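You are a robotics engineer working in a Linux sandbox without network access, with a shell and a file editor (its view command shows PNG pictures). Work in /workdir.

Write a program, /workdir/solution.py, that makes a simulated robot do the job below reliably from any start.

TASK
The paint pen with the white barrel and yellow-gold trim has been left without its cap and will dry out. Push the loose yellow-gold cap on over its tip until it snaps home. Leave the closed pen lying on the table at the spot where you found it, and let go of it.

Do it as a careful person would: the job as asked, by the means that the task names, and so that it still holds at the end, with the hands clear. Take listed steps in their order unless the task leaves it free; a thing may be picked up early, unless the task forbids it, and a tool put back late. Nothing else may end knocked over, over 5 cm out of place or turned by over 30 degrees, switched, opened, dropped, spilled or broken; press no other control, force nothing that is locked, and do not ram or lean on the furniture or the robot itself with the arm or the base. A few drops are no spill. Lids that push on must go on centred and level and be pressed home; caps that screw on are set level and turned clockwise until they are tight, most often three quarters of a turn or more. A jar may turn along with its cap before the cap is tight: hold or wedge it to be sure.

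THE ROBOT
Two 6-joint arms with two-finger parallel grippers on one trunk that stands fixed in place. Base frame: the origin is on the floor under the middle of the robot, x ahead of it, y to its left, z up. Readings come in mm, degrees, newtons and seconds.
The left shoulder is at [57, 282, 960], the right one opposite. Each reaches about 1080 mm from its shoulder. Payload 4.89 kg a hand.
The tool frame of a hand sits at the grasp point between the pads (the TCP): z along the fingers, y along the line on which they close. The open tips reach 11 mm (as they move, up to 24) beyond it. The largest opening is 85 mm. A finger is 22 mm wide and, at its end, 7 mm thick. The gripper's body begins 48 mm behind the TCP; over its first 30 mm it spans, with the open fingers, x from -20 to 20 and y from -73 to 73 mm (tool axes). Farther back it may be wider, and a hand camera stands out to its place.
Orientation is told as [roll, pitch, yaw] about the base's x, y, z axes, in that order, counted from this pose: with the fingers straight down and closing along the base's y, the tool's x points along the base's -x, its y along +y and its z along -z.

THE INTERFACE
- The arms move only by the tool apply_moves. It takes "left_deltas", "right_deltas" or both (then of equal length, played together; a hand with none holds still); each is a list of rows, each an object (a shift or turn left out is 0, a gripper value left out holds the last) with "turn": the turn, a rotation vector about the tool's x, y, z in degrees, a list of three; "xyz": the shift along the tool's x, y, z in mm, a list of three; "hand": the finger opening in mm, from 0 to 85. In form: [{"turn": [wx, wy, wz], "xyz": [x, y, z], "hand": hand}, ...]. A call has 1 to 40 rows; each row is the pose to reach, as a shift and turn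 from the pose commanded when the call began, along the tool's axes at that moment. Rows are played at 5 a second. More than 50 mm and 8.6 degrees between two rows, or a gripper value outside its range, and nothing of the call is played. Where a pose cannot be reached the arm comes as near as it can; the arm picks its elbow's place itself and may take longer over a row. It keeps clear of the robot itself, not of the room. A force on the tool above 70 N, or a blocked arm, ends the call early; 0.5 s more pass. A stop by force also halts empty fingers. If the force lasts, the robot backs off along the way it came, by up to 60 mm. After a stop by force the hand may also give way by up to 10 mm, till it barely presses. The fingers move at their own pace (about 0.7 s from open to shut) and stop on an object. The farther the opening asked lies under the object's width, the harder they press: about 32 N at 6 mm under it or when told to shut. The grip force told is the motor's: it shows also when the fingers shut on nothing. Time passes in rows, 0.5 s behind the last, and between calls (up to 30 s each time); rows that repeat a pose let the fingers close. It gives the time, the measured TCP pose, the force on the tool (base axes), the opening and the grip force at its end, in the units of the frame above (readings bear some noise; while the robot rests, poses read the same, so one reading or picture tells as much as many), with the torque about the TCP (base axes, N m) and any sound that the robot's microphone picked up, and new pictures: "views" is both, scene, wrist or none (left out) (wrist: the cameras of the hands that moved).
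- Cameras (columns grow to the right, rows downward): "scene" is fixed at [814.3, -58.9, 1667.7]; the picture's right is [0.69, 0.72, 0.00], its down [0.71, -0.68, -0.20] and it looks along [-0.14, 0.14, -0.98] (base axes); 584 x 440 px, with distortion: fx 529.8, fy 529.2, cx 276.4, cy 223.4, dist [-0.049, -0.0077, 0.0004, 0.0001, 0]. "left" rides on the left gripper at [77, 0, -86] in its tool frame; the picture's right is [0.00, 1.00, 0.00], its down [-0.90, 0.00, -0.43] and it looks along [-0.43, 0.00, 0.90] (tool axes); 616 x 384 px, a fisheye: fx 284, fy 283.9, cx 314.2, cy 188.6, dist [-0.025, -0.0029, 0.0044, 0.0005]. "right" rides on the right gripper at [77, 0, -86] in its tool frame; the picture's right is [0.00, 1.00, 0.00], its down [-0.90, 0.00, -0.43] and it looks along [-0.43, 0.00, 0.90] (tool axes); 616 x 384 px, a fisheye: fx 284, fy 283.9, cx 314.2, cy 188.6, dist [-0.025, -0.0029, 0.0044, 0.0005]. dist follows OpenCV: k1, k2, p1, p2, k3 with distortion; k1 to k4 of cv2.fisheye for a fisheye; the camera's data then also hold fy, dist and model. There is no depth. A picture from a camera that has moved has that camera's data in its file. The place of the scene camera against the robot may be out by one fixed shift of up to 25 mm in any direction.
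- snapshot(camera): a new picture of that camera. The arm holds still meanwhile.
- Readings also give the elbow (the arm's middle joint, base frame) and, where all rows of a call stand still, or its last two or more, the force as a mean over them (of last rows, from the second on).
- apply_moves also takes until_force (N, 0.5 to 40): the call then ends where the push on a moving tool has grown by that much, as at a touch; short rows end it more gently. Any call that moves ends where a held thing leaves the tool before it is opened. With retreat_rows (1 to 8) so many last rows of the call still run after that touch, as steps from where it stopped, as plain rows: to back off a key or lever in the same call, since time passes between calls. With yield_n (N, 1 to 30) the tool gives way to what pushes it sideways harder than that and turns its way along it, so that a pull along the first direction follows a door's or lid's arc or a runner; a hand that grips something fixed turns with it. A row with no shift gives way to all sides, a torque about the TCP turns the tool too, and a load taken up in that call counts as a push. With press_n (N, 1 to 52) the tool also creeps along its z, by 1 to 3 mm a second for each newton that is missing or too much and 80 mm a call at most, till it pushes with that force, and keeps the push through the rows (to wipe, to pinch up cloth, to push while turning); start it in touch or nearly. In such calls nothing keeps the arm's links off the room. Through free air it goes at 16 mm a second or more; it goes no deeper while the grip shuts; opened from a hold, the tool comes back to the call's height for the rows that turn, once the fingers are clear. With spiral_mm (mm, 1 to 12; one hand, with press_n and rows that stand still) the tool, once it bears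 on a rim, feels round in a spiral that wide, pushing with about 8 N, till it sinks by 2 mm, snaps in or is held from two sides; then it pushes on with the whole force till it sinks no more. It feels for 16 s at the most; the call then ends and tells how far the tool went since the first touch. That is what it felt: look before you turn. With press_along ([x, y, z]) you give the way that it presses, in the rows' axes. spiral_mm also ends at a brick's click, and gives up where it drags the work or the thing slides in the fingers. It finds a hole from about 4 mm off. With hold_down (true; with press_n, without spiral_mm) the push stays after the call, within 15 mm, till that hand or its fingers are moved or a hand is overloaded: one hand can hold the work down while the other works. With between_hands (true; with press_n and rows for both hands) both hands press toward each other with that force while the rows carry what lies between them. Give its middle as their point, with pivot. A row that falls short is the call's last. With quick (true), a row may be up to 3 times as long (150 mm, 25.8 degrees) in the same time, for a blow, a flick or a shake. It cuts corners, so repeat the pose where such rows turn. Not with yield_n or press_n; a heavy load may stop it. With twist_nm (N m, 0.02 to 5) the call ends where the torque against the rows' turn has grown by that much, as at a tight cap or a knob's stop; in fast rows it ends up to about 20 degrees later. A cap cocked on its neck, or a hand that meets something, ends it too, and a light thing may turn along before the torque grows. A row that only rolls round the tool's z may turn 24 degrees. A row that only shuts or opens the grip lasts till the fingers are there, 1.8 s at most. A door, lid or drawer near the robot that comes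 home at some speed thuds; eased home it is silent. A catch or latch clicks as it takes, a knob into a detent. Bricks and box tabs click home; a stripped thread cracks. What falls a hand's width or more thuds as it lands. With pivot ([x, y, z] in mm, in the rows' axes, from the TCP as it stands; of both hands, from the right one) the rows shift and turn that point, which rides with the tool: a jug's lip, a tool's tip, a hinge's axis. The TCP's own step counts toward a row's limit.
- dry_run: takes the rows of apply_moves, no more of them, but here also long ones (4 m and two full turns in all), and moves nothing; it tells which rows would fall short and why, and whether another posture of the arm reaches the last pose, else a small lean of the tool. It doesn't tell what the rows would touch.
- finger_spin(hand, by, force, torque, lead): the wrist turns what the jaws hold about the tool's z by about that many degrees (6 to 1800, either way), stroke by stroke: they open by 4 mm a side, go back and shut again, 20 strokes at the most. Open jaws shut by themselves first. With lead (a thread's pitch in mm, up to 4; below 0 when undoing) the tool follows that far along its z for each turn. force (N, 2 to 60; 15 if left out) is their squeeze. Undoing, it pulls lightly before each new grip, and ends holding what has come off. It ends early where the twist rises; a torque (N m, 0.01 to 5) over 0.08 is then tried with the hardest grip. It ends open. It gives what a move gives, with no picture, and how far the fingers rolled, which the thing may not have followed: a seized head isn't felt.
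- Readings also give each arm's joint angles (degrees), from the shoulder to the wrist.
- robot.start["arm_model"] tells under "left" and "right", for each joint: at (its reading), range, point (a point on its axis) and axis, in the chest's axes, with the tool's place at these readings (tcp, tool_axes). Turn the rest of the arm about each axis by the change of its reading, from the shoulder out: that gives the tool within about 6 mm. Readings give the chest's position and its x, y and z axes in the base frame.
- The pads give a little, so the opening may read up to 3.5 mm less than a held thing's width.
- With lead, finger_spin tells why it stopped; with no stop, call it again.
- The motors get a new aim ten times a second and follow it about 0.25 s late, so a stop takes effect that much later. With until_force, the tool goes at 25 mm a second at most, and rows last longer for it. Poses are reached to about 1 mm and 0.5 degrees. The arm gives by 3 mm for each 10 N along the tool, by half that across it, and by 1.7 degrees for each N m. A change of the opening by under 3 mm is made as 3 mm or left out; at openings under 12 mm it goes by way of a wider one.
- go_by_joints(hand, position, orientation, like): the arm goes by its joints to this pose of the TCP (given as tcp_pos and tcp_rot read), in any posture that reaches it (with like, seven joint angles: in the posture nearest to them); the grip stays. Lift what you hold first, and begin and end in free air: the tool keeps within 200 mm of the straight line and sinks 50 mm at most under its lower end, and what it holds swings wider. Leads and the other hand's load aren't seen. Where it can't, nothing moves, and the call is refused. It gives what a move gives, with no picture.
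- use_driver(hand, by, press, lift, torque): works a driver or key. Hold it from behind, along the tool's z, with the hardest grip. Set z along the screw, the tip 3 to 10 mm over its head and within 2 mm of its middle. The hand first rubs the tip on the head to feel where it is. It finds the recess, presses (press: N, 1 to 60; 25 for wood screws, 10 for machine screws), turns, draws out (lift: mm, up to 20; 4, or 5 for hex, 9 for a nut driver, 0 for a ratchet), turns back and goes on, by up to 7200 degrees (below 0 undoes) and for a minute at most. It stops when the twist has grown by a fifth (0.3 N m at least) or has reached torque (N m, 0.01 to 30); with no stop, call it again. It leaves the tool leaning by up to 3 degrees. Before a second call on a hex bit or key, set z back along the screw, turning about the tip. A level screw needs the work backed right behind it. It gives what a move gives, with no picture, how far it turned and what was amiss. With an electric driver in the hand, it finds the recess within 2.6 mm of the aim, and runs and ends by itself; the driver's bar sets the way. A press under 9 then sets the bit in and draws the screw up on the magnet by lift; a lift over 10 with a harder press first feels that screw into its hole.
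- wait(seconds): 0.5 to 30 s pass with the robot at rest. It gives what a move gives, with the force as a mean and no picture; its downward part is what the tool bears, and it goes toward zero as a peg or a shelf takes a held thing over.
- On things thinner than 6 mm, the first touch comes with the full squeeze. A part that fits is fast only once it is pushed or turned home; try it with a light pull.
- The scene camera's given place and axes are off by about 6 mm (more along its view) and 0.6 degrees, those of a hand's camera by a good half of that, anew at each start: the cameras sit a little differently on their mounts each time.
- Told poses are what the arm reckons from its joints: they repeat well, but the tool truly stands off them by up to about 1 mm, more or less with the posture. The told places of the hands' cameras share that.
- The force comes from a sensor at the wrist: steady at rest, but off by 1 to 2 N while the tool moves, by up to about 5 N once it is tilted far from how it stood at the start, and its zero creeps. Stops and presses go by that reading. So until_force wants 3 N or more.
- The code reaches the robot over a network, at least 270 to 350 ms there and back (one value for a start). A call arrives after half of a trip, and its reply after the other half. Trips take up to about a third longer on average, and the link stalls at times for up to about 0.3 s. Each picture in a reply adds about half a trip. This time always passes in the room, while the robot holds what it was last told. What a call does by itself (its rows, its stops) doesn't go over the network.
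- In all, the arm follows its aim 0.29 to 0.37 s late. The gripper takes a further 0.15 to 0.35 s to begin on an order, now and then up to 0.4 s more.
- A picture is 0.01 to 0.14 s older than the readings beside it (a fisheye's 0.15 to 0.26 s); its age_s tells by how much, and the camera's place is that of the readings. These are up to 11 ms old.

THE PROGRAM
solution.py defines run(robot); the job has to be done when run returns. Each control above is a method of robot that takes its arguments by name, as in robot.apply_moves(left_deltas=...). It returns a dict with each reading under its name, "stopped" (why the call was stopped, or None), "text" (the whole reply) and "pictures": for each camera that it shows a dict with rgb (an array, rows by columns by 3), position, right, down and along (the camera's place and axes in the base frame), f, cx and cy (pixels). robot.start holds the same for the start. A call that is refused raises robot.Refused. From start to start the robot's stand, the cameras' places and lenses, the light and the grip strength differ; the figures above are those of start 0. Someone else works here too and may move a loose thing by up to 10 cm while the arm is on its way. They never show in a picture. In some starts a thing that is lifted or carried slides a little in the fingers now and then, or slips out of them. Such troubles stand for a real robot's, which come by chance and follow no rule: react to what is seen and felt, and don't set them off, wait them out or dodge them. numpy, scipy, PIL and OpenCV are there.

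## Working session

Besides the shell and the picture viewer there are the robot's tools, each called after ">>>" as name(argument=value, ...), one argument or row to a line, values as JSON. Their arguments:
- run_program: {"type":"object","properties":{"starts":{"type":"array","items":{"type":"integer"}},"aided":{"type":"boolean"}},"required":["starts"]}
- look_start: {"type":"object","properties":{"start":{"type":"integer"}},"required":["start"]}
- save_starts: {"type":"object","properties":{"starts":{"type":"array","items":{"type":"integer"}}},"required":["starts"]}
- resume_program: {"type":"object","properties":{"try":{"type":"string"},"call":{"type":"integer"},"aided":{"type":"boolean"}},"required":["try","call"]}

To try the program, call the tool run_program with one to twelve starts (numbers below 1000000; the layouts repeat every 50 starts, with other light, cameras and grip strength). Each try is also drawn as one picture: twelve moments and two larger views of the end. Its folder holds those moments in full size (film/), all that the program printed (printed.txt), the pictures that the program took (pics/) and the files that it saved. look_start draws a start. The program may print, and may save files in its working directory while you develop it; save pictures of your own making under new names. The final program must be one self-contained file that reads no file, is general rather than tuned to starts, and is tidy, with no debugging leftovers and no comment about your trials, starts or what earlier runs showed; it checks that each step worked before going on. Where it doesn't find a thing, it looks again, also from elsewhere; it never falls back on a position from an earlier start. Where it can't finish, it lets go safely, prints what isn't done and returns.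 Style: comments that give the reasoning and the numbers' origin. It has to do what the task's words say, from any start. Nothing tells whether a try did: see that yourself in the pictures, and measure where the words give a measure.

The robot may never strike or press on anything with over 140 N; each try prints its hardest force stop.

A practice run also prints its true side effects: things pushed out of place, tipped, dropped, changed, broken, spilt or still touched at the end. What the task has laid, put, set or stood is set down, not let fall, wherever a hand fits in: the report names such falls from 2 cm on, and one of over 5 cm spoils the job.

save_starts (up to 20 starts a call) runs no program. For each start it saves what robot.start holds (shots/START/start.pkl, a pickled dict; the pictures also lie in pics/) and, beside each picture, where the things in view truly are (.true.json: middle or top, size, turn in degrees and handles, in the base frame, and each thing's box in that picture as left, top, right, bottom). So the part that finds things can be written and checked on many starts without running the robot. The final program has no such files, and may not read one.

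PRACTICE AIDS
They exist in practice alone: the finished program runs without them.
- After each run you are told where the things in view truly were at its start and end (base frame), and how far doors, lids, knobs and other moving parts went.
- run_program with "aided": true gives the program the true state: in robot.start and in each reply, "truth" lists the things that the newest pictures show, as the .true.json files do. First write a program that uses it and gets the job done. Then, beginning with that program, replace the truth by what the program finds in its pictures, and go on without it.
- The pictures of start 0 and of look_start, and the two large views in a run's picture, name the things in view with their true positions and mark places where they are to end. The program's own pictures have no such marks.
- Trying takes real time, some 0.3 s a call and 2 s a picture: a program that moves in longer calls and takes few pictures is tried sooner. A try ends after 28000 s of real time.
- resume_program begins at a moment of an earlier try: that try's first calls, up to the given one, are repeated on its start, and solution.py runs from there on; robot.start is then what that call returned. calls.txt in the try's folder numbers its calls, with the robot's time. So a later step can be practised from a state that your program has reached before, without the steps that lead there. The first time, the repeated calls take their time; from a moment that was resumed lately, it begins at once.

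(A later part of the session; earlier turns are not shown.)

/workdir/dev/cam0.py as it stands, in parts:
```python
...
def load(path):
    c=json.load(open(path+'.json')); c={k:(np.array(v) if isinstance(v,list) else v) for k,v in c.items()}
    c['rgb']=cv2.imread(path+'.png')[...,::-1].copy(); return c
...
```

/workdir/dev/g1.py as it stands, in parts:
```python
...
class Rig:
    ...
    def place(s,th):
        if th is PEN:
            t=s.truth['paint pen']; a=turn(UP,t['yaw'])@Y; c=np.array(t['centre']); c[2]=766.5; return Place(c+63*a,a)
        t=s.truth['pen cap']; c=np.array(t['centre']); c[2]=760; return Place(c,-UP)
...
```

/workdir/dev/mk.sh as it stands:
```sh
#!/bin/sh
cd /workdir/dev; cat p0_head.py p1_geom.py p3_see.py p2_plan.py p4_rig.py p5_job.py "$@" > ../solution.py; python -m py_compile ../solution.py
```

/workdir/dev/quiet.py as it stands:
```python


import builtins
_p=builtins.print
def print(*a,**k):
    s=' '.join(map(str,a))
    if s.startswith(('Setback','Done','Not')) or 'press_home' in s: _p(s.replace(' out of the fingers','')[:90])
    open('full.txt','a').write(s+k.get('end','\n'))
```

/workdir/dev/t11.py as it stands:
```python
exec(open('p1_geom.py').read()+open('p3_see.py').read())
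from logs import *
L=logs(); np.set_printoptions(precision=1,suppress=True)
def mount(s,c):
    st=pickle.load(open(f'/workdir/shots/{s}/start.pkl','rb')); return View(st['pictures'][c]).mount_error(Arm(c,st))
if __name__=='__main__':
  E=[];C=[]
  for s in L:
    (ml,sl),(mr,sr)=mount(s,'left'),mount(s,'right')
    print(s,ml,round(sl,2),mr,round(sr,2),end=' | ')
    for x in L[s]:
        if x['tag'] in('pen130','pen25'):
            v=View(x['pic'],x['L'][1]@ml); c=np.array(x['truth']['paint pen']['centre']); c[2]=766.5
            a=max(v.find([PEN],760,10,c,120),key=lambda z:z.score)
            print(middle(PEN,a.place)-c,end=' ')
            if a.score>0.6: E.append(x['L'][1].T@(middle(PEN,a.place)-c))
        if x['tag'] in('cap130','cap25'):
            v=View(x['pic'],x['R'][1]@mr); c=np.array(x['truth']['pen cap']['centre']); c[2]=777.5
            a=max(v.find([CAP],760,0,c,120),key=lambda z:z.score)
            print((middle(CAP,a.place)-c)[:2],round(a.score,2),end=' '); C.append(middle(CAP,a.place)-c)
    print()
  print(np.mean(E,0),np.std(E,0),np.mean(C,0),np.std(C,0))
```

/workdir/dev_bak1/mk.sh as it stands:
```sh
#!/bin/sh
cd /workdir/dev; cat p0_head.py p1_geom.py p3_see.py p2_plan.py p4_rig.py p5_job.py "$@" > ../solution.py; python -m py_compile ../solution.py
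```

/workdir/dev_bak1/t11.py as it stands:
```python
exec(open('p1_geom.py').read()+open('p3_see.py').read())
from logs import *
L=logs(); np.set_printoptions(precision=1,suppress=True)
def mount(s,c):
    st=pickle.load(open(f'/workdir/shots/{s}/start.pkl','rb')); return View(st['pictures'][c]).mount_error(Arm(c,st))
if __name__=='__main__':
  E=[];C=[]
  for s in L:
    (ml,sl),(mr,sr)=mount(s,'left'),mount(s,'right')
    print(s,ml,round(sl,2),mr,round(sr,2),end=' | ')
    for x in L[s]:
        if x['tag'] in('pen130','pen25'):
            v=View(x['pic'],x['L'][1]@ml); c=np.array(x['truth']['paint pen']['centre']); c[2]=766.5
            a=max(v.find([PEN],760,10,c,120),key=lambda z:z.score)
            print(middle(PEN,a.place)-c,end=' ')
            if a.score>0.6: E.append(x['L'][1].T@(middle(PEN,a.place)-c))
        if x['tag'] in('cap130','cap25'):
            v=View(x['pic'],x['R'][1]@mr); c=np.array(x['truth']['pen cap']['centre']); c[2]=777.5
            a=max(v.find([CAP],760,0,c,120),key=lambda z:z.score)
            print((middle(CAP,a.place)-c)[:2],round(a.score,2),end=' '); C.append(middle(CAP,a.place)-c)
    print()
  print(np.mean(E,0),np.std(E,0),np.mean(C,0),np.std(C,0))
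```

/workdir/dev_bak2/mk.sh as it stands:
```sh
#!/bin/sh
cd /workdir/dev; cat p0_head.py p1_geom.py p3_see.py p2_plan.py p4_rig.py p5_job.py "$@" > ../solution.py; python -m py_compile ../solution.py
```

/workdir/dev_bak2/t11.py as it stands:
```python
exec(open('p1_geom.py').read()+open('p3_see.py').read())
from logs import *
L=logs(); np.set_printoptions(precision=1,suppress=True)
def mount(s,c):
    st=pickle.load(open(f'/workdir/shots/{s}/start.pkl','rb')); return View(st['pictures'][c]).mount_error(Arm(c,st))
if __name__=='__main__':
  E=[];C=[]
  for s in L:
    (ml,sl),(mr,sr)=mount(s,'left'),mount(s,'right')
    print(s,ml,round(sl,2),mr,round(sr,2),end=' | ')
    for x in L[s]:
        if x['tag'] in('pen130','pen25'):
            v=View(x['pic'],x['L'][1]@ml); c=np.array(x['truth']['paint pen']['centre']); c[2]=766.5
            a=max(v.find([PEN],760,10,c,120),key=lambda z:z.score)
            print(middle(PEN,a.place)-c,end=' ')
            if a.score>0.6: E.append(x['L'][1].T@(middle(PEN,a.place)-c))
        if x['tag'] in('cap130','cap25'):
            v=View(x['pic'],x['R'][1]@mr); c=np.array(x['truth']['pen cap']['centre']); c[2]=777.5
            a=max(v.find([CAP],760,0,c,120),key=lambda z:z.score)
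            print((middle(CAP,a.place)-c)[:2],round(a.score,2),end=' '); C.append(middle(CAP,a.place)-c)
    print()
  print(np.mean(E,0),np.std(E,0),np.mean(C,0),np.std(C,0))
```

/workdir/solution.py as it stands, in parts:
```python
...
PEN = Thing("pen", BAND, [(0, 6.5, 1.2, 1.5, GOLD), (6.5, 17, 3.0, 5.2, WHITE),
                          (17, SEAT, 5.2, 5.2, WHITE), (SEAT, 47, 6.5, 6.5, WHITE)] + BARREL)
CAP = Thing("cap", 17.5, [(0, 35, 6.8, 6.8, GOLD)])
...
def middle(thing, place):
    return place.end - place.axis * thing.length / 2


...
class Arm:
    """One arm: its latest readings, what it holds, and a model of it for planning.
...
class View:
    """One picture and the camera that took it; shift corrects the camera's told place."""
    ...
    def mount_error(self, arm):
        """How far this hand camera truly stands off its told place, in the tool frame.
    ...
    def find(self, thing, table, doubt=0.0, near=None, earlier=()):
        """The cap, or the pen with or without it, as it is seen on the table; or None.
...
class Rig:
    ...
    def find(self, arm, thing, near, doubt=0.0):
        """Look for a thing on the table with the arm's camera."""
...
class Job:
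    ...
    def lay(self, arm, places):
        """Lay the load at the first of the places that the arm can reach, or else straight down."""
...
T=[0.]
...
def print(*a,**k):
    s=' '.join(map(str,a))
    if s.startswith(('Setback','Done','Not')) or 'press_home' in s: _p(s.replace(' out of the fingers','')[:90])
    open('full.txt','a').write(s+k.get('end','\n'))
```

>>> run_program(
  starts=[33,34,35,36,37,38,39,40,41,42,43,44],
)

```text
start 33: the program ran to its end; ended at 428 s after 224 calls; force stops 0; side effects: none; picture: runs/019_start33/film.png
truly, at the start (base frame, mm): paint pen middle [921.0, 113.0, 766.0], turned -1.0 degrees; pen cap middle [930.0, -99.0, 777.0], turned -90.0 degrees
truly, at the end (base frame, mm): paint pen middle [924.0, 114.0, 767.0], turned 178.0 degrees; pen cap middle [925.0, 168.0, 766.0], turned -2.0 degrees
truly, parts that move: brayer roller turns from 0 (shut) to 360 (open) degrees: 0.3 at the start, -11.3 to 0.3 on the way, -11.3 at the end; sepia ink pad lid turns from 0 (shut) to 170 (open) degrees: -0 at the start, -0 to -0 on the way, -0 at the end; heat tool switch slides from 0 (shut) to 12 (open) mm: 0 at the start, 0 to 0 on the way, 0 at the end; teal paint flip lid turns from 0 (shut) to 160 (open) degrees: -0 at the start, -0 to -0 on the way, -0 at the end; white paint flip lid turns from 0 (shut) to 160 (open) degrees: -0 at the start, -0 to -0 on the way, -0 at the end
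Setback: the pen slipped.
Setback: the pen slipped.
Setback: the pen slipped.
Setback: the cap slipped.
Setback: the cap is no longer seen as it was.
Done: the cap is snapped home and the pen lies where it was found.

start 34: the program ran to its end; ended at 122 s after 62 calls; force stops 0; side effects: none; picture: runs/019_start34/film.png
truly, at the start (base frame, mm): paint pen middle [921.0, 63.0, 766.0], turned -1.0 degrees; pen cap middle [930.0, -149.0, 777.0], turned -90.0 degrees
truly, at the end (base frame, mm): paint pen middle [929.0, 64.0, 767.0], turned 179.0 degrees; pen cap middle [928.0, 118.0, 766.0], turned -1.0 degrees
truly, parts that move: brayer roller turns from 0 (shut) to 360 (open) degrees: 0.3 at the start, 0.3 to 0.3 on the way, 0.3 at the end; sepia ink pad lid turns from 0 (shut) to 170 (open) degrees: -0 at the start, -0 to -0 on the way, -0 at the end
Done: the cap is snapped home and the pen lies where it was found.

start 35: the program ran to its end; ended at 200 s after 103 calls; force stops 0; side effects: none; picture: runs/019_start35/film.png
truly, at the start (base frame, mm): paint pen middle [971.0, 113.0, 766.0], turned -1.0 degrees; pen cap middle [980.0, -99.0, 777.0], turned -90.0 degrees
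truly, at the end (base frame, mm): paint pen middle [970.0, 113.0, 767.0], turned -1.0 degrees; pen cap middle [972.0, 166.0, 767.0], turned 179.0 degrees
truly, parts that move: brayer roller turns from 0 (shut) to 360 (open) degrees: 0.3 at the start, 0.3 to 0.3 on the way, 0.3 at the end; sepia ink pad lid turns from 0 (shut) to 170 (open) degrees: -0 at the start, -0 to -0 on the way, -0 at the end; heat tool switch slides from 0 (shut) to 12 (open) mm: 0 at the start, 0 to 0 on the way, 0 at the end; teal paint flip lid turns from 0 (shut) to 160 (open) degrees: -0 at the start, -0 to -0 on the way, -0 at the end
Setback: the pen slipped.
Setback: the capped pen slipped.
Done: the cap is snapped home and the pen lies where it was found.

start 36: the program ran to its end; ended at 125 s after 64 calls; force stops 0; side effects: none; picture: runs/019_start36/film.png
truly, at the start (base frame, mm): paint pen middle [921.0, 113.0, 766.0], turned -1.0 degrees; pen cap middle [930.0, -99.0, 777.0], turned -90.0 degrees
truly, at the end (base frame, mm): paint pen middle [923.0, 111.0, 768.0], turned 10.0 degrees; pen cap middle [923.0, 165.0, 769.0], turned -9.0 degrees
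truly, parts that move: brayer roller turns from 0 (shut) to 360 (open) degrees: 0.3 at the start, 0.3 to 0.3 on the way, 0.3 at the end; sepia ink pad lid turns from 0 (shut) to 170 (open) degrees: -0 at the start, -0 to -0 on the way, -0 at the end; heat tool switch slides from 0 (shut) to 12 (open) mm: 0 at the start, 0 to 0 on the way, 0 at the end
Done: the cap is snapped home and the pen lies where it was found.

start 37: the program ran to its end; ended at 123 s after 62 calls; force stops 0; side effects: none; picture: runs/019_start37/film.png
truly, at the start (base frame, mm): paint pen middle [921.0, 63.0, 766.0], turned -1.0 degrees; pen cap middle [930.0, -149.0, 777.0], turned -90.0 degrees
truly, at the end (base frame, mm): paint pen middle [930.0, 63.0, 767.0], turned 179.0 degrees; pen cap middle [930.0, 117.0, 767.0], turned -1.0 degrees
truly, parts that move: brayer roller turns from 0 (shut) to 360 (open) degrees: 0.3 at the start, 0.3 to 0.3 on the way, 0.3 at the end; sepia ink pad lid turns from 0 (shut) to 170 (open) degrees: -0 at the start, -0 to -0 on the way, -0 at the end; heat tool switch slides from 0 (shut) to 12 (open) mm: 0 at the start, 0 to 0 on the way, 0 at the end
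Done: the cap is snapped home and the pen lies where it was found.

start 38: the program ran to its end; ended at 279 s after 148 calls; force stops 0; side effects: none; picture: runs/019_start38/film.png
truly, at the start (base frame, mm): paint pen middle [971.0, 113.0, 766.0], turned -1.0 degrees
truly, at the end (base frame, mm): paint pen middle [969.0, 113.0, 767.0], turned 0.0 degrees; pen cap middle [970.0, 167.0, 767.0], turned -180.0 degrees
truly, parts that move: brayer roller turns from 0 (shut) to 360 (open) degrees: 0.3 at the start, 0.3 to 0.3 on the way, 0.3 at the end; sepia ink pad lid turns from 0 (shut) to 170 (open) degrees: -0 at the start, -0 to -0 on the way, -0 at the end; heat tool switch slides from 0 (shut) to 12 (open) mm: 0 at the start, 0 to 0 on the way, 0 at the end
Setback: the pen slipped.
Setback: the pen slipped.
Setback: the pen slipped.
Setback: the cap slipped.
Done: the cap is snapped home and the pen lies where it was found.

start 39: the program ran to its end; ended at 253 s after 126 calls; force stops 0; side effects: none; picture: runs/019_start39/film.png
truly, at the start (base frame, mm): paint pen middle [921.0, 113.0, 766.0], turned -1.0 degrees
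truly, at the end (base frame, mm): paint pen middle [922.0, 113.0, 767.0], turned -1.0 degrees; pen cap middle [922.0, 167.0, 766.0], turned -2.0 degrees
truly, parts that move: brayer roller turns from 0 (shut) to 360 (open) degrees: 0.3 at the start, 0.3 to 0.3 on the way, 0.3 at the end; sepia ink pad lid turns from 0 (shut) to 170 (open) degrees: -0 at the start, -0 to -0 on the way, -0 at the end; heat tool switch slides from 0 (shut) to 12 (open) mm: 0 at the start, 0 to 0 on the way, 0 at the end
Setback: the pen slipped.
Setback: the cap slipped.
Setback: the capped pen slipped.
Done: the cap is snapped home and the pen lies where it was found.

start 40: the program ran to its end; ended at 127 s after 61 calls; force stops 0; side effects: none; picture: runs/019_start40/film.png
truly, at the start (base frame, mm): paint pen middle [921.0, 63.0, 766.0], turned -1.0 degrees
truly, at the end (base frame, mm): paint pen middle [922.0, 64.0, 768.0], turned 10.0 degrees
truly, parts that move: brayer roller turns from 0 (shut) to 360 (open) degrees: 0.3 at the start, 0.3 to 0.3 on the way, 0.3 at the end; sepia ink pad lid turns from 0 (shut) to 170 (open) degrees: -0 at the start, -0 to -0 on the way, -0 at the end; heat tool switch slides from 0 (shut) to 12 (open) mm: 0 at the start, 0 to 0 on the way, 0 at the end
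Done: the cap is snapped home and the pen lies where it was found.

start 41: the program ran to its end; ended at 266 s after 136 calls; force stops 0; side effects: none; picture: runs/019_start41/film.png
truly, at the start (base frame, mm): paint pen middle [921.0, 113.0, 766.0], turned -1.0 degrees; pen cap middle [930.0, -99.0, 777.0], turned -90.0 degrees
truly, at the end (base frame, mm): paint pen middle [923.0, 111.0, 767.0], turned 178.0 degrees; pen cap middle [926.0, 165.0, 767.0], turned 179.0 degrees
truly, parts that move: brayer roller turns from 0 (shut) to 360 (open) degrees: 0.3 at the start, 0.3 to 0.3 on the way, 0.3 at the end; sepia ink pad lid turns from 0 (shut) to 170 (open) degrees: -0 at the start, -0 to -0 on the way, -0 at the end; heat tool switch slides from 0 (shut) to 12 (open) mm: 0 at the start, 0 to 0 on the way, 0 at the end
Setback: the cap slipped.
Setback: the pen slipped.
Setback: the cap slipped.
Done: the cap is snapped home and the pen lies where it was found.

start 42: the program ran to its end; ended at 133 s after 64 calls; force stops 0; side effects: none; picture: runs/019_start42/film.png
truly, at the start (base frame, mm): paint pen middle [921.0, 63.0, 766.0], turned -1.0 degrees; pen cap middle [930.0, -149.0, 777.0], turned -90.0 degrees
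truly, at the end (base frame, mm): paint pen middle [920.0, 63.0, 768.0], turned 10.0 degrees; pen cap middle [920.0, 117.0, 769.0], turned -10.0 degrees
truly, parts that move: brayer roller turns from 0 (shut) to 360 (open) degrees: 0.3 at the start, 0.3 to 0.3 on the way, 0.3 at the end; sepia ink pad lid turns from 0 (shut) to 170 (open) degrees: -0 at the start, -0 to -0 on the way, -0 at the end; heat tool switch slides from 0 (shut) to 12 (open) mm: 0 at the start, 0 to 0 on the way, 0 at the end
Done: the cap is snapped home and the pen lies where it was found.

start 43: the program ran to its end; ended at 128 s after 64 calls; force stops 0; side effects: none; picture: runs/019_start43/film.png
truly, at the start (base frame, mm): paint pen middle [921.0, 113.0, 766.0], turned -1.0 degrees; pen cap middle [930.0, -99.0, 777.0], turned -90.0 degrees
truly, at the end (base frame, mm): paint pen middle [922.0, 113.0, 768.0], turned 10.0 degrees
truly, parts that move: brayer roller turns from 0 (shut) to 360 (open) degrees: 0.3 at the start, 0.3 to 0.3 on the way, 0.3 at the end; sepia ink pad lid turns from 0 (shut) to 170 (open) degrees: -0 at the start, -0 to -0 on the way, -0 at the end; heat tool switch slides from 0 (shut) to 12 (open) mm: 0 at the start, 0 to 0 on the way, 0 at the end
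Done: the cap is snapped home and the pen lies where it was found.

start 44: the program ran to its end; ended at 283 s after 145 calls; force stops 0; side effects: none; picture: runs/019_start44/film.png
truly, at the start (base frame, mm): paint pen middle [921.0, 63.0, 766.0], turned -1.0 degrees; pen cap middle [930.0, -149.0, 777.0], turned -90.0 degrees
truly, at the end (base frame, mm): paint pen middle [925.0, 61.0, 767.0], turned 0.0 degrees; pen cap middle [926.0, 115.0, 766.0], turned -1.0 degrees
truly, parts that move: brayer roller turns from 0 (shut) to 360 (open) degrees: 0.3 at the start, 0.3 to 0.3 on the way, 0.3 at the end; sepia ink pad lid turns from 0 (shut) to 170 (open) degrees: -0 at the start, -0 to -0 on the way, -0 at the end; heat tool switch slides from 0 (shut) to 12 (open) mm: 0 at the start, 0 to 0 on the way, 0 at the end
Setback: the pen slipped.
Setback: the pen slipped.
Setback: the cap slipped.
Setback: the pen slipped.
Done: the cap is snapped home and the pen lies where it was found.
```

```bash
cd /workdir; cut -c1-170 runs/019_start33/full.txt; ls runs/019_start33/pics | wc -l
```

```text
[0] survey
    spot [919.8 113.6 767.5] [  2. 100.   0.] table 761.0
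[8] fetch left
    at [920.7 112.5 764.9] [  1.8 100.    0. ] cost 0.1 True lean 95 roll 3 table 758.4
    load [65.1 -0.6 17. ] 94.7 gap 12.9 table 760.5
[29] find_cap
[35] fetch right
    at [926.9 -99.3 778. ] [   0.    0. -100.] cost 0.0 True lean 35 roll 0 table 760.5
    load [14.3 -0.3 37.6] 34.8 gap 16.1 table 760.5
[50] join
Setback: the pen slipped out of the fingers.
[61] recover
[71] fetch left
    at [970.   38.6 767. ] [-61.9 -78.5   0. ] cost 3.0 True lean 105 roll -15 table 760.5
    load [63.3 -0.8 10.2] 104.9 gap 12.2 table 760.5
[93] join
Setback: the pen slipped out of the fingers.
[98] recover
[107] fetch left
    at [982.2  17.4 767. ] [-93.7 -35.    0. ] cost 9.0 True lean 110 roll -10 table 760.5
[135] fetch left
    at [985.4  11.8 767. ] [-90.7 -42.1   0. ] cost 3.5 True lean 110 roll -15 table 760.5
    load [61.  -0.4  5.3] 110.1 gap 12.9 table 760.5
[156] join
    tri pen 1.2mm 1.5deg 0.46;    tri cap 2.7mm 2.5deg 0.82
    tri pen 0.3mm 0.2deg 0.46;    tri cap 0.5mm 1.3deg 0.83
 (25.9 6|3) (26.2 10|4) (26.3 14|5) (26.4 18|5) (27.0 22|5) (27.2 25|5)Setback: the pen slipped out of the fingers.
[191] recover
[194] put_down right
[216] fetch left
    at [1048.     0.6  767. ] [-100.    -1.1    0. ] cost 14.1 False lean 135 roll -10 table 760.5
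[236] set_aside left
[249] fetch left
    at [888.4 116.4 767. ] [-99.9  -5.3   0. ] cost 0.0 True lean 90 roll 0 table 760.5
    load [65.3 -0.5 20. ] 90.1 gap 12.9 table 760.5
[269] find_cap
    is_mouth False [-55.  -83.5   0. ] face 0.52
[278] fetch right
    at [952.7  11.7 767.3] [53.1 84.7  0. ] cost 1.0 True lean 70 roll 3 table 760.5
    load [23.7 -0.3 32. ] 69.8 gap 14.0 table 760.5
[303] join
Setback: the cap slipped out of the fingers.
[309] recover
[312] find_cap
[320] fetch right
Setback: the cap is no longer seen as it was.
[323] recover
[327] find_cap
    is_mouth False [-43.1 -90.2   0. ] face 0.6
[333] fetch right
    at [ 922.  -113.2  767.3] [40.6 91.4  0. ] cost 0.1 True lean 85 roll 0 table 760.5
    load [25.7 -0.1 22.8] 85.5 gap 14.0 table 760.5
[359] join
    tri pen 1.9mm 2.4deg 0.28;    tri cap 2.0mm 0.9deg 0.78
    tri pen 0.1mm 0.5deg 0.30;    tri cap 1.0mm 0.6deg 0.78
 (25.2 3|1) (25.5 8|1) (25.8 13|3) (25.9 18|3) (26.5 23|4*) (26.8 2|2*) (26.7 -4|5*)  snapped True
[398] finish
    load [65.2 -0.7 16.9] 91.4 gap 12.2 table 760.5
[402] put_back left
    cap_gap -0.35
Done: the cap is snapped home and the pen lies where it was found.
124
```

View /workdir/runs/019_start33/film.png

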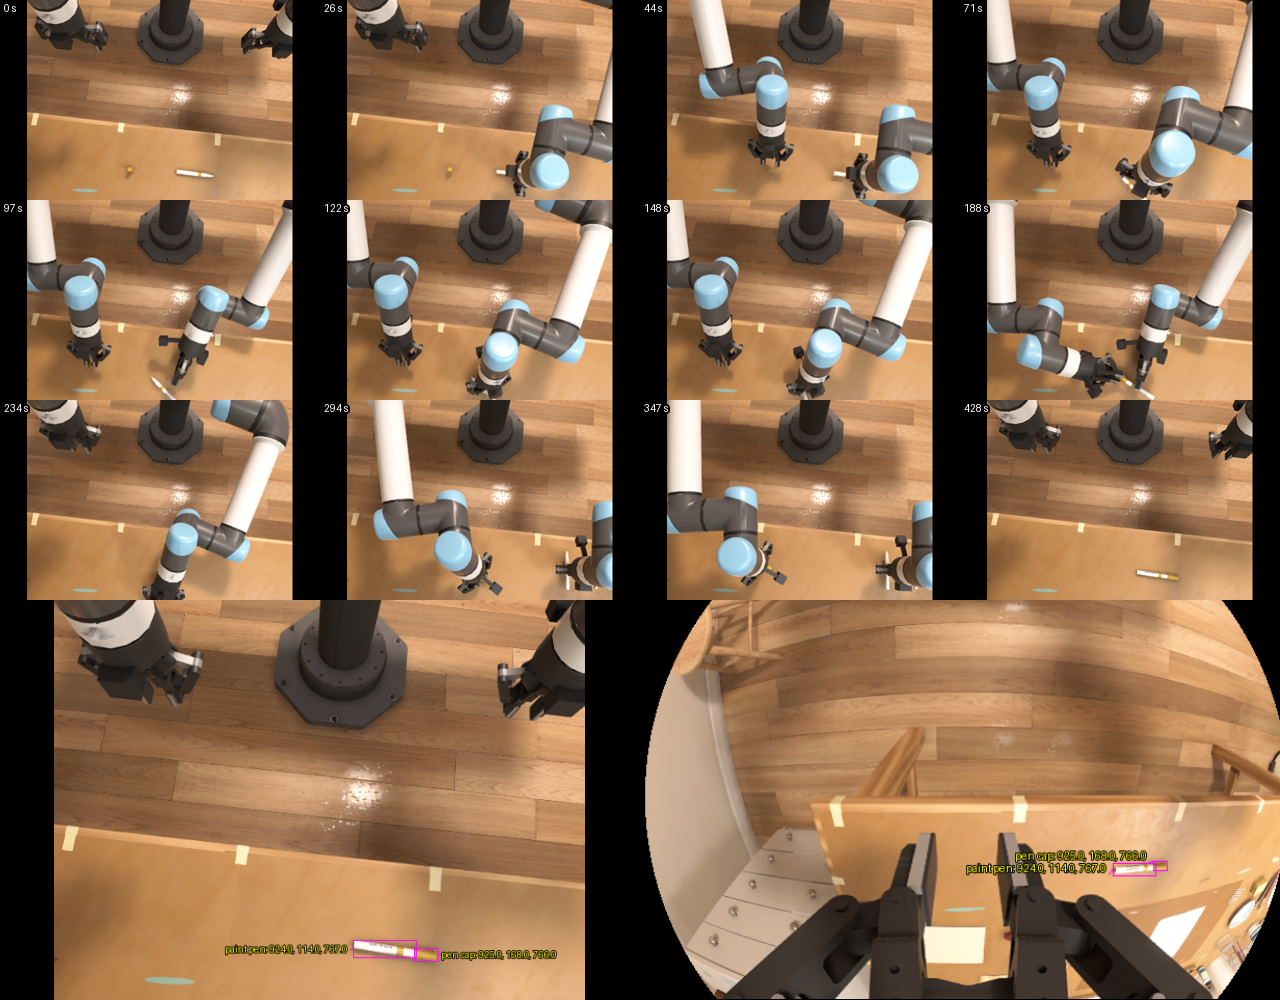

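>>> save_starts(
  starts=[45,46,47,48,49,50,51,52,53,54,55,56,57,58,59,60,61,62,63,64],
)

```text
shots/45: start.pkl, pics/000_scene.true.json, pics/000_right.true.json, pics/000_left.true.json
shots/46: start.pkl, pics/000_scene.true.json, pics/000_right.true.json, pics/000_left.true.json
shots/47: start.pkl, pics/000_scene.true.json, pics/000_right.true.json, pics/000_left.true.json
shots/48: start.pkl, pics/000_scene.true.json, pics/000_right.true.json, pics/000_left.true.json
shots/49: start.pkl, pics/000_scene.true.json, pics/000_right.true.json, pics/000_left.true.json
shots/50: start.pkl, pics/000_scene.true.json, pics/000_right.true.json, pics/000_left.true.json
shots/51: start.pkl, pics/000_scene.true.json, pics/000_right.true.json, pics/000_left.true.json
shots/52: start.pkl, pics/000_scene.true.json, pics/000_right.true.json, pics/000_left.true.json
shots/53: start.pkl, pics/000_scene.true.json, pics/000_right.true.json, pics/000_left.true.json
shots/54: start.pkl, pics/000_scene.true.json, pics/000_right.true.json, pics/000_left.true.json
shots/55: start.pkl, pics/000_scene.true.json, pics/000_right.true.json, pics/000_left.true.json
shots/56: start.pkl, pics/000_scene.true.json, pics/000_right.true.json, pics/000_left.true.json
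shots/57: start.pkl, pics/000_scene.true.json, pics/000_right.true.json, pics/000_left.true.json
shots/58: start.pkl, pics/000_scene.true.json, pics/000_right.true.json, pics/000_left.true.json
shots/59: start.pkl, pics/000_scene.true.json, pics/000_right.true.json, pics/000_left.true.json
shots/60: start.pkl, pics/000_scene.true.json, pics/000_right.true.json, pics/000_left.true.json
shots/61: start.pkl, pics/000_scene.true.json, pics/000_right.true.json, pics/000_left.true.json
shots/62: start.pkl, pics/000_scene.true.json, pics/000_right.true.json, pics/000_left.true.json
shots/63: start.pkl, pics/000_scene.true.json, pics/000_right.true.json, pics/000_left.true.json
shots/64: start.pkl, pics/000_scene.true.json, pics/000_right.true.json, pics/000_left.true.json
```

>>> save_starts(
  starts=[65,66,67,68,69,70,71,72,73,74,75,76,77,78,79,80,81,82,83,84],
)

```text
shots/65: start.pkl, pics/000_scene.true.json, pics/000_right.true.json, pics/000_left.true.json
shots/66: start.pkl, pics/000_scene.true.json, pics/000_right.true.json, pics/000_left.true.json
shots/67: start.pkl, pics/000_scene.true.json, pics/000_right.true.json, pics/000_left.true.json
shots/68: start.pkl, pics/000_scene.true.json, pics/000_right.true.json, pics/000_left.true.json
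shots/69: start.pkl, pics/000_scene.true.json, pics/000_right.true.json, pics/000_left.true.json
shots/70: start.pkl, pics/000_scene.true.json, pics/000_right.true.json, pics/000_left.true.json
shots/71: start.pkl, pics/000_scene.true.json, pics/000_right.true.json, pics/000_left.true.json
shots/72: start.pkl, pics/000_scene.true.json, pics/000_right.true.json, pics/000_left.true.json
shots/73: start.pkl, pics/000_scene.true.json, pics/000_right.true.json, pics/000_left.true.json
shots/74: start.pkl, pics/000_scene.true.json, pics/000_right.true.json, pics/000_left.true.json
shots/75: start.pkl, pics/000_scene.true.json, pics/000_right.true.json, pics/000_left.true.json
shots/76: start.pkl, pics/000_scene.true.json, pics/000_right.true.json, pics/000_left.true.json
shots/77: start.pkl, pics/000_scene.true.json, pics/000_right.true.json, pics/000_left.true.json
shots/78: start.pkl, pics/000_scene.true.json, pics/000_right.true.json, pics/000_left.true.json
shots/79: start.pkl, pics/000_scene.true.json, pics/000_right.true.json, pics/000_left.true.json
shots/80: start.pkl, pics/000_scene.true.json, pics/000_right.true.json, pics/000_left.true.json
shots/81: start.pkl, pics/000_scene.true.json, pics/000_right.true.json, pics/000_left.true.json
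shots/82: start.pkl, pics/000_scene.true.json, pics/000_right.true.json, pics/000_left.true.json
shots/83: start.pkl, pics/000_scene.true.json, pics/000_right.true.json, pics/000_left.true.json
shots/84: start.pkl, pics/000_scene.true.json, pics/000_right.true.json, pics/000_left.true.json
```

>>> save_starts(
  starts=[85,86,87,88,89,90,91,92,93,94,95,96,97,98,99,1000,2001,3002,4003,5004],
)

```text
shots/85: start.pkl, pics/000_scene.true.json, pics/000_right.true.json, pics/000_left.true.json
shots/86: start.pkl, pics/000_scene.true.json, pics/000_right.true.json, pics/000_left.true.json
shots/87: start.pkl, pics/000_scene.true.json, pics/000_right.true.json, pics/000_left.true.json
shots/88: start.pkl, pics/000_scene.true.json, pics/000_right.true.json, pics/000_left.true.json
shots/89: start.pkl, pics/000_scene.true.json, pics/000_right.true.json, pics/000_left.true.json
shots/90: start.pkl, pics/000_scene.true.json, pics/000_right.true.json, pics/000_left.true.json
shots/91: start.pkl, pics/000_scene.true.json, pics/000_right.true.json, pics/000_left.true.json
shots/92: start.pkl, pics/000_scene.true.json, pics/000_right.true.json, pics/000_left.true.json
shots/93: start.pkl, pics/000_scene.true.json, pics/000_right.true.json, pics/000_left.true.json
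shots/94: start.pkl, pics/000_scene.true.json, pics/000_right.true.json, pics/000_left.true.json
shots/95: start.pkl, pics/000_scene.true.json, pics/000_right.true.json, pics/000_left.true.json
shots/96: start.pkl, pics/000_scene.true.json, pics/000_right.true.json, pics/000_left.true.json
shots/97: start.pkl, pics/000_scene.true.json, pics/000_right.true.json, pics/000_left.true.json
shots/98: start.pkl, pics/000_scene.true.json, pics/000_right.true.json, pics/000_left.true.json
shots/99: start.pkl, pics/000_scene.true.json, pics/000_right.true.json, pics/000_left.true.json
shots/1000: start.pkl, pics/000_scene.true.json, pics/000_right.true.json, pics/000_left.true.json
shots/2001: start.pkl, pics/000_scene.true.json, pics/000_right.true.json, pics/000_left.true.json
shots/3002: start.pkl, pics/000_scene.true.json, pics/000_right.true.json, pics/000_left.true.json
shots/4003: start.pkl, pics/000_scene.true.json, pics/000_right.true.json, pics/000_left.true.json
shots/5004: start.pkl, pics/000_scene.true.json, pics/000_right.true.json, pics/000_left.true.json
```

```bash
cd /workdir/dev; cat t18.py; cat ../shots/0/pics/000_scene.true.json | head -c 600
```

```text
exec(open('t11.py').read().split("if __name__")[0])
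import json,time
t0=time.time()
for s in range(40):
    st=pickle.load(open(f'/workdir/shots/{s}/start.pkl','rb')); T={}
    for c in('scene','left','right'):
        for t in json.load(open(f'/workdir/shots/{s}/pics/000_{c}.true.json'))['things']: T[t['name']]=t
    pen=np.array(T['paint pen']['centre']); cap=np.array(T['pen cap']['centre']) if 'pen cap' in T else pen+[9,-212,11]
    o=[]
    for c in('scene','left','right'):
        v=View(st['pictures'][c]); a=v.find(PEN,750,50); b=v.find(CAP,760)
        o.append((a and f'{a.thing.name[:3]} {np.linalg.norm((middle(PEN,a.place)-pen)[:2]):.0f} {a.score:.2f}',b and f'{"st" if stands(b.place) else "ly"} {np.linalg.norm((middle(CAP,b.place)-cap)[:2]):.0f} {b.score:.2f}'))
    print(s,*[f'{a} / {b} |' for a,b in o], '%.2f %.2f'%(mount(s,'left')[1],mount(s,'right')[1]))
print(time.time()-t0)
for s in []:
    ml,mr=mount(s,'left')[0],mount(s,'right')[0]; print(s,end=' ')
    for x in L[s]:
        if x['tag'] in('cap130','cap60','cap25'):
            b=View(x['pic'],x['R'][1]@mr).find(CAP,760); print(b and (stands(b.place).item(),round(float(np.linalg.norm(middle(CAP,b.place)-x['truth']['pen cap']['centre'])),1)),end=' ')
        if x['tag']=='laid50':
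            v=View(x['pic'],x['L'][1]@ml); a=v.find(PEN,760); print(a.thing.name,round(v.cap_gap(a.place),2),end=' ')
    print()
{"time_s": 0.0, "things": [{"name": "paint pen", "centre": [871.0, 113.0, 766.0], "size": [13.0, 13.0, 126.0], "yaw": -1.0, "tilt": 90, "foot_top_z": [759.0, 774.0], "box": [337, 265, 392, 321]}, {"name": "pen cap", "centre": [880.0, -99.0, 777.0], "size": [16.0, 14.0, 35.0], "yaw": -90.0, "tilt": 0, "foot_top_z": [760.0, 795.0], "box": [275, 383, 283, 395]}]}
```

```bash
cd /workdir/dev; ./mk.sh; cat > t29.py <<'EOF'
import sys,pickle,time,json,os; sys.path.insert(0,'/workdir')
from solution import *
S=[];M=[];lay={}
for s in sorted(map(int,os.listdir('/workdir/shots'))):
    st=pickle.load(open(f'/workdir/shots/{s}/start.pkl','rb')); T={}
    for c in('scene','left','right'):
        for t in json.load(open(f'/workdir/shots/{s}/pics/000_{c}.true.json'))['things']: T[t['name']]=t
    if 'paint pen' not in T: print(s,'no pen in truth'); continue
    pen=np.array(T['paint pen']['centre']); cap=np.array(T['pen cap']['centre']) if 'pen cap' in T else pen+[9,-212,11]
    lay.setdefault((*pen[:2],T['paint pen']['yaw'],*(cap-pen)[:2]),[]).append(s)
    v=View(st['pictures']['scene']); a=v.find(PEN,750,50); b=v.find(CAP,a.place.end[2]-6.5 if a else 750)
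    ea=a and np.linalg.norm((middle(PEN,a.place)-pen)[:2]); eb=b and np.linalg.norm((middle(CAP,b.place)-cap)[:2])
    m=[View(st['pictures'][n]).mount_error(Arm(n,st))[1] for n in('left','right')]; M+=m
    if a: S.append(a.score)
    if a is None or ea>40 or a.score<0.5 or a.thing is not PEN or (b and eb>45) or (b is None and 'pen cap' in T and 0) or min(m)<0.5:
        print(s,a and (a.thing.name,round(ea),round(a.score,2),round(a.place.end[2])),b and (round(eb),round(b.score,2)),np.round(m,2))
print(np.percentile(S,[0,5,50,100]),np.percentile(M,[0,5,50,100]))
for k,v in lay.items(): print(k,len(v))
EOF
time python t29.py
```

```text
69 ('pen', 11, np.float64(0.49), 802) (9, np.float64(0.92)) [0.72 0.6 ]
92 ('pen', 8, np.float64(0.49), 759) (10, np.float64(0.92)) [0.73 0.59]
93 ('pen', 15, np.float64(0.49), 805) (19, np.float64(0.89)) [0.65 0.68]
[0.48949449 0.51230995 0.59484529 0.64405776] [0.53630751 0.57984826 0.68398613 0.78736156]
(np.float64(871.0), np.float64(113.0), -1.0, np.float64(9.0), np.float64(-212.0)) 11
(np.float64(871.0), np.float64(163.0), -1.0, np.float64(9.0), np.float64(-212.0)) 13
(np.float64(971.0), np.float64(113.0), -1.0, np.float64(9.0), np.float64(-212.0)) 21
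(np.float64(921.0), np.float64(113.0), -1.0, np.float64(9.0), np.float64(-212.0)) 27
(np.float64(921.0), np.float64(63.0), -1.0, np.float64(9.0), np.float64(-212.0)) 28
real	1m33.119s
user	1m32.360s
sys	0m0.260s
```

```bash
cd /workdir/dev; cat > inj4.py <<'EOF'


# ---- development only: blind the finder in several ways, by start
_find=View.find
MODE=[None]
def find(self,thing,*a,**k):
    if MODE[0] in('blind','nocap','nopen') and not self.fisheye: return None
    if MODE[0]=='nocap' and thing is CAP: return None
    if MODE[0]=='nopen': return None
    return _find(self,thing,*a,**k)
View.find=find
_run=run
def run(robot):
    pen=[t for t in robot.start['truth'] if t['name']=='paint pen'][0]['centre']
    MODE[0]={(871,113):'nocap',(871,163):'nopen'}.get((round(pen[0]),round(pen[1])),'blind'); print('Not a setback: mode',MODE[0])
    _run(robot)
EOF
./mk.sh dbg.py inj4.py quiet.py
```

```text
(no output)
```

>>> run_program(
  starts=[0,11,3,4,22],
  aided=true,
)

```text
start 0: the program ran to its end; ended at 94 s after 46 calls; force stops 0; side effects: none; picture: runs/023_start0/film.png
truly, at the start (base frame, mm): paint pen middle [871.0, 113.0, 766.0], turned -1.0 degrees; pen cap middle [880.0, -99.0, 777.0], turned -90.0 degrees
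truly, at the end (base frame, mm): paint pen middle [868.0, 112.0, 766.0], turned 1.0 degrees; pen cap middle [880.0, -99.0, 777.0], turned -90.0 degrees
truly, parts that move: brayer roller turns from 0 (shut) to 360 (open) degrees: 0.3 at the start, 0.3 to 0.3 on the way, 0.3 at the end; sepia ink pad lid turns from 0 (shut) to 170 (open) degrees: -0 at the start, -0 to -0 on the way, -0 at the end; heat tool switch slides from 0 (shut) to 12 (open) mm: 0 at the start, 0 to 0 on the way, 0 at the end; teal paint flip lid turns from 0 (shut) to 160 (open) degrees: -0 at the start, -0 to -0 on the way, -0 at the end
Not a setback: mode nocap
Not done: the pen is not capped, because the cap is nowhere to be seen on the table.

start 11: the program ran to its end; ended at 821 s after 416 calls; force stops 0; side effects: none; picture: runs/023_start11/film.png
truly, at the start (base frame, mm): paint pen middle [871.0, 163.0, 766.0], turned -1.0 degrees; pen cap middle [880.0, -49.0, 777.0], turned -90.0 degrees
truly, at the end (base frame, mm): paint pen middle [871.0, 163.0, 766.0], turned -1.0 degrees; pen cap middle [880.0, -49.0, 777.0], turned -90.0 degrees
truly, parts that move: brayer roller turns from 0 (shut) to 360 (open) degrees: 0.3 at the start, 0.3 to 0.3 on the way, 0.3 at the end
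Not a setback: mode nopen
Setback: there is no free way for the left arm.
Setback: there is no free way for the left arm.
Setback: there is no free way for the left arm.
Setback: there is no free way for the left arm.
Setback: there is no free way for the left arm.
Setback: there is no free way for the left arm.
Setback: there is no free way for the left arm.
Setback: there is no free way for the left arm.
Setback: there is no free way for the left arm.
Setback: there is no free way for the left arm.
Setback: there is no free way for the left arm.
Setback: there is no free way for the left arm.
Setback: there is no free way for the left arm.
Setback: there is no free way for the left arm.
Setback: there is no free way for the left arm.
Setback: there is no free way for the left arm.
Setback: there is no free way for the left arm.
Setback: there is no free way for the left arm.
Setback: there is no free way for the left arm.
Setback: there is no free way for the left arm.
Setback: there is no free way for the left arm.
Setback: there is no free way for the left arm.
Setback: there is no free way for the left arm.
Setback: there is no free way for the left arm.
Setback: there is no free way for the left arm.
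Setback: there is no free way for the left arm.
Not done: the pen is not capped, because too many steps went wrong.

start 3: the program ran to its end; ended at 133 s after 67 calls; force stops 0; side effects: none; picture: runs/023_start3/film.png
truly, at the start (base frame, mm): paint pen middle [921.0, 113.0, 766.0], turned -1.0 degrees; pen cap middle [930.0, -99.0, 777.0], turned -90.0 degrees
truly, at the end (base frame, mm): paint pen middle [926.0, 113.0, 767.0], turned 179.0 degrees; pen cap middle [925.0, 167.0, 766.0], turned -1.0 degrees
truly, parts that move: brayer roller turns from 0 (shut) to 360 (open) degrees: 0.3 at the start, 0.3 to 0.3 on the way, 0.3 at the end; sepia ink pad lid turns from 0 (shut) to 170 (open) degrees: -0 at the start, -0 to -0 on the way, -0 at the end
Not a setback: mode blind
Done: the cap is snapped home and the pen lies where it was found.

start 4: the program ran to its end; ended at 131 s after 66 calls; force stops 0; side effects: none; picture: runs/023_start4/film.png
truly, at the start (base frame, mm): paint pen middle [921.0, 63.0, 766.0], turned -1.0 degrees
truly, at the end (base frame, mm): paint pen middle [920.0, 63.0, 768.0], turned 11.0 degrees; pen cap middle [920.0, 117.0, 769.0], turned -8.0 degrees
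truly, parts that move: brayer roller turns from 0 (shut) to 360 (open) degrees: 0.3 at the start, 0.3 to 0.3 on the way, 0.3 at the end; sepia ink pad lid turns from 0 (shut) to 170 (open) degrees: -0 at the start, -0 to -0 on the way, -0 at the end; heat tool switch slides from 0 (shut) to 12 (open) mm: 0 at the start, 0 to 0 on the way, 0 at the end
Not a setback: mode blind
Done: the cap is snapped home and the pen lies where it was found.

start 22: the program ran to its end; ended at 145 s after 72 calls; force stops 0; side effects: none; picture: runs/023_start22/film.png
truly, at the start (base frame, mm): paint pen middle [971.0, 113.0, 766.0], turned -1.0 degrees
truly, at the end (base frame, mm): paint pen middle [970.0, 112.0, 768.0], turned 7.0 degrees
truly, parts that move: brayer roller turns from 0 (shut) to 360 (open) degrees: 0.3 at the start, 0.3 to 0.3 on the way, 0.3 at the end; sepia ink pad lid turns from 0 (shut) to 170 (open) degrees: -0 at the start, -0 to -0 on the way, -0 at the end; heat tool switch slides from 0 (shut) to 12 (open) mm: 0 at the start, 0 to 0 on the way, 0 at the end
Not a setback: mode blind
Done: the cap is snapped home and the pen lies where it was found.
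```

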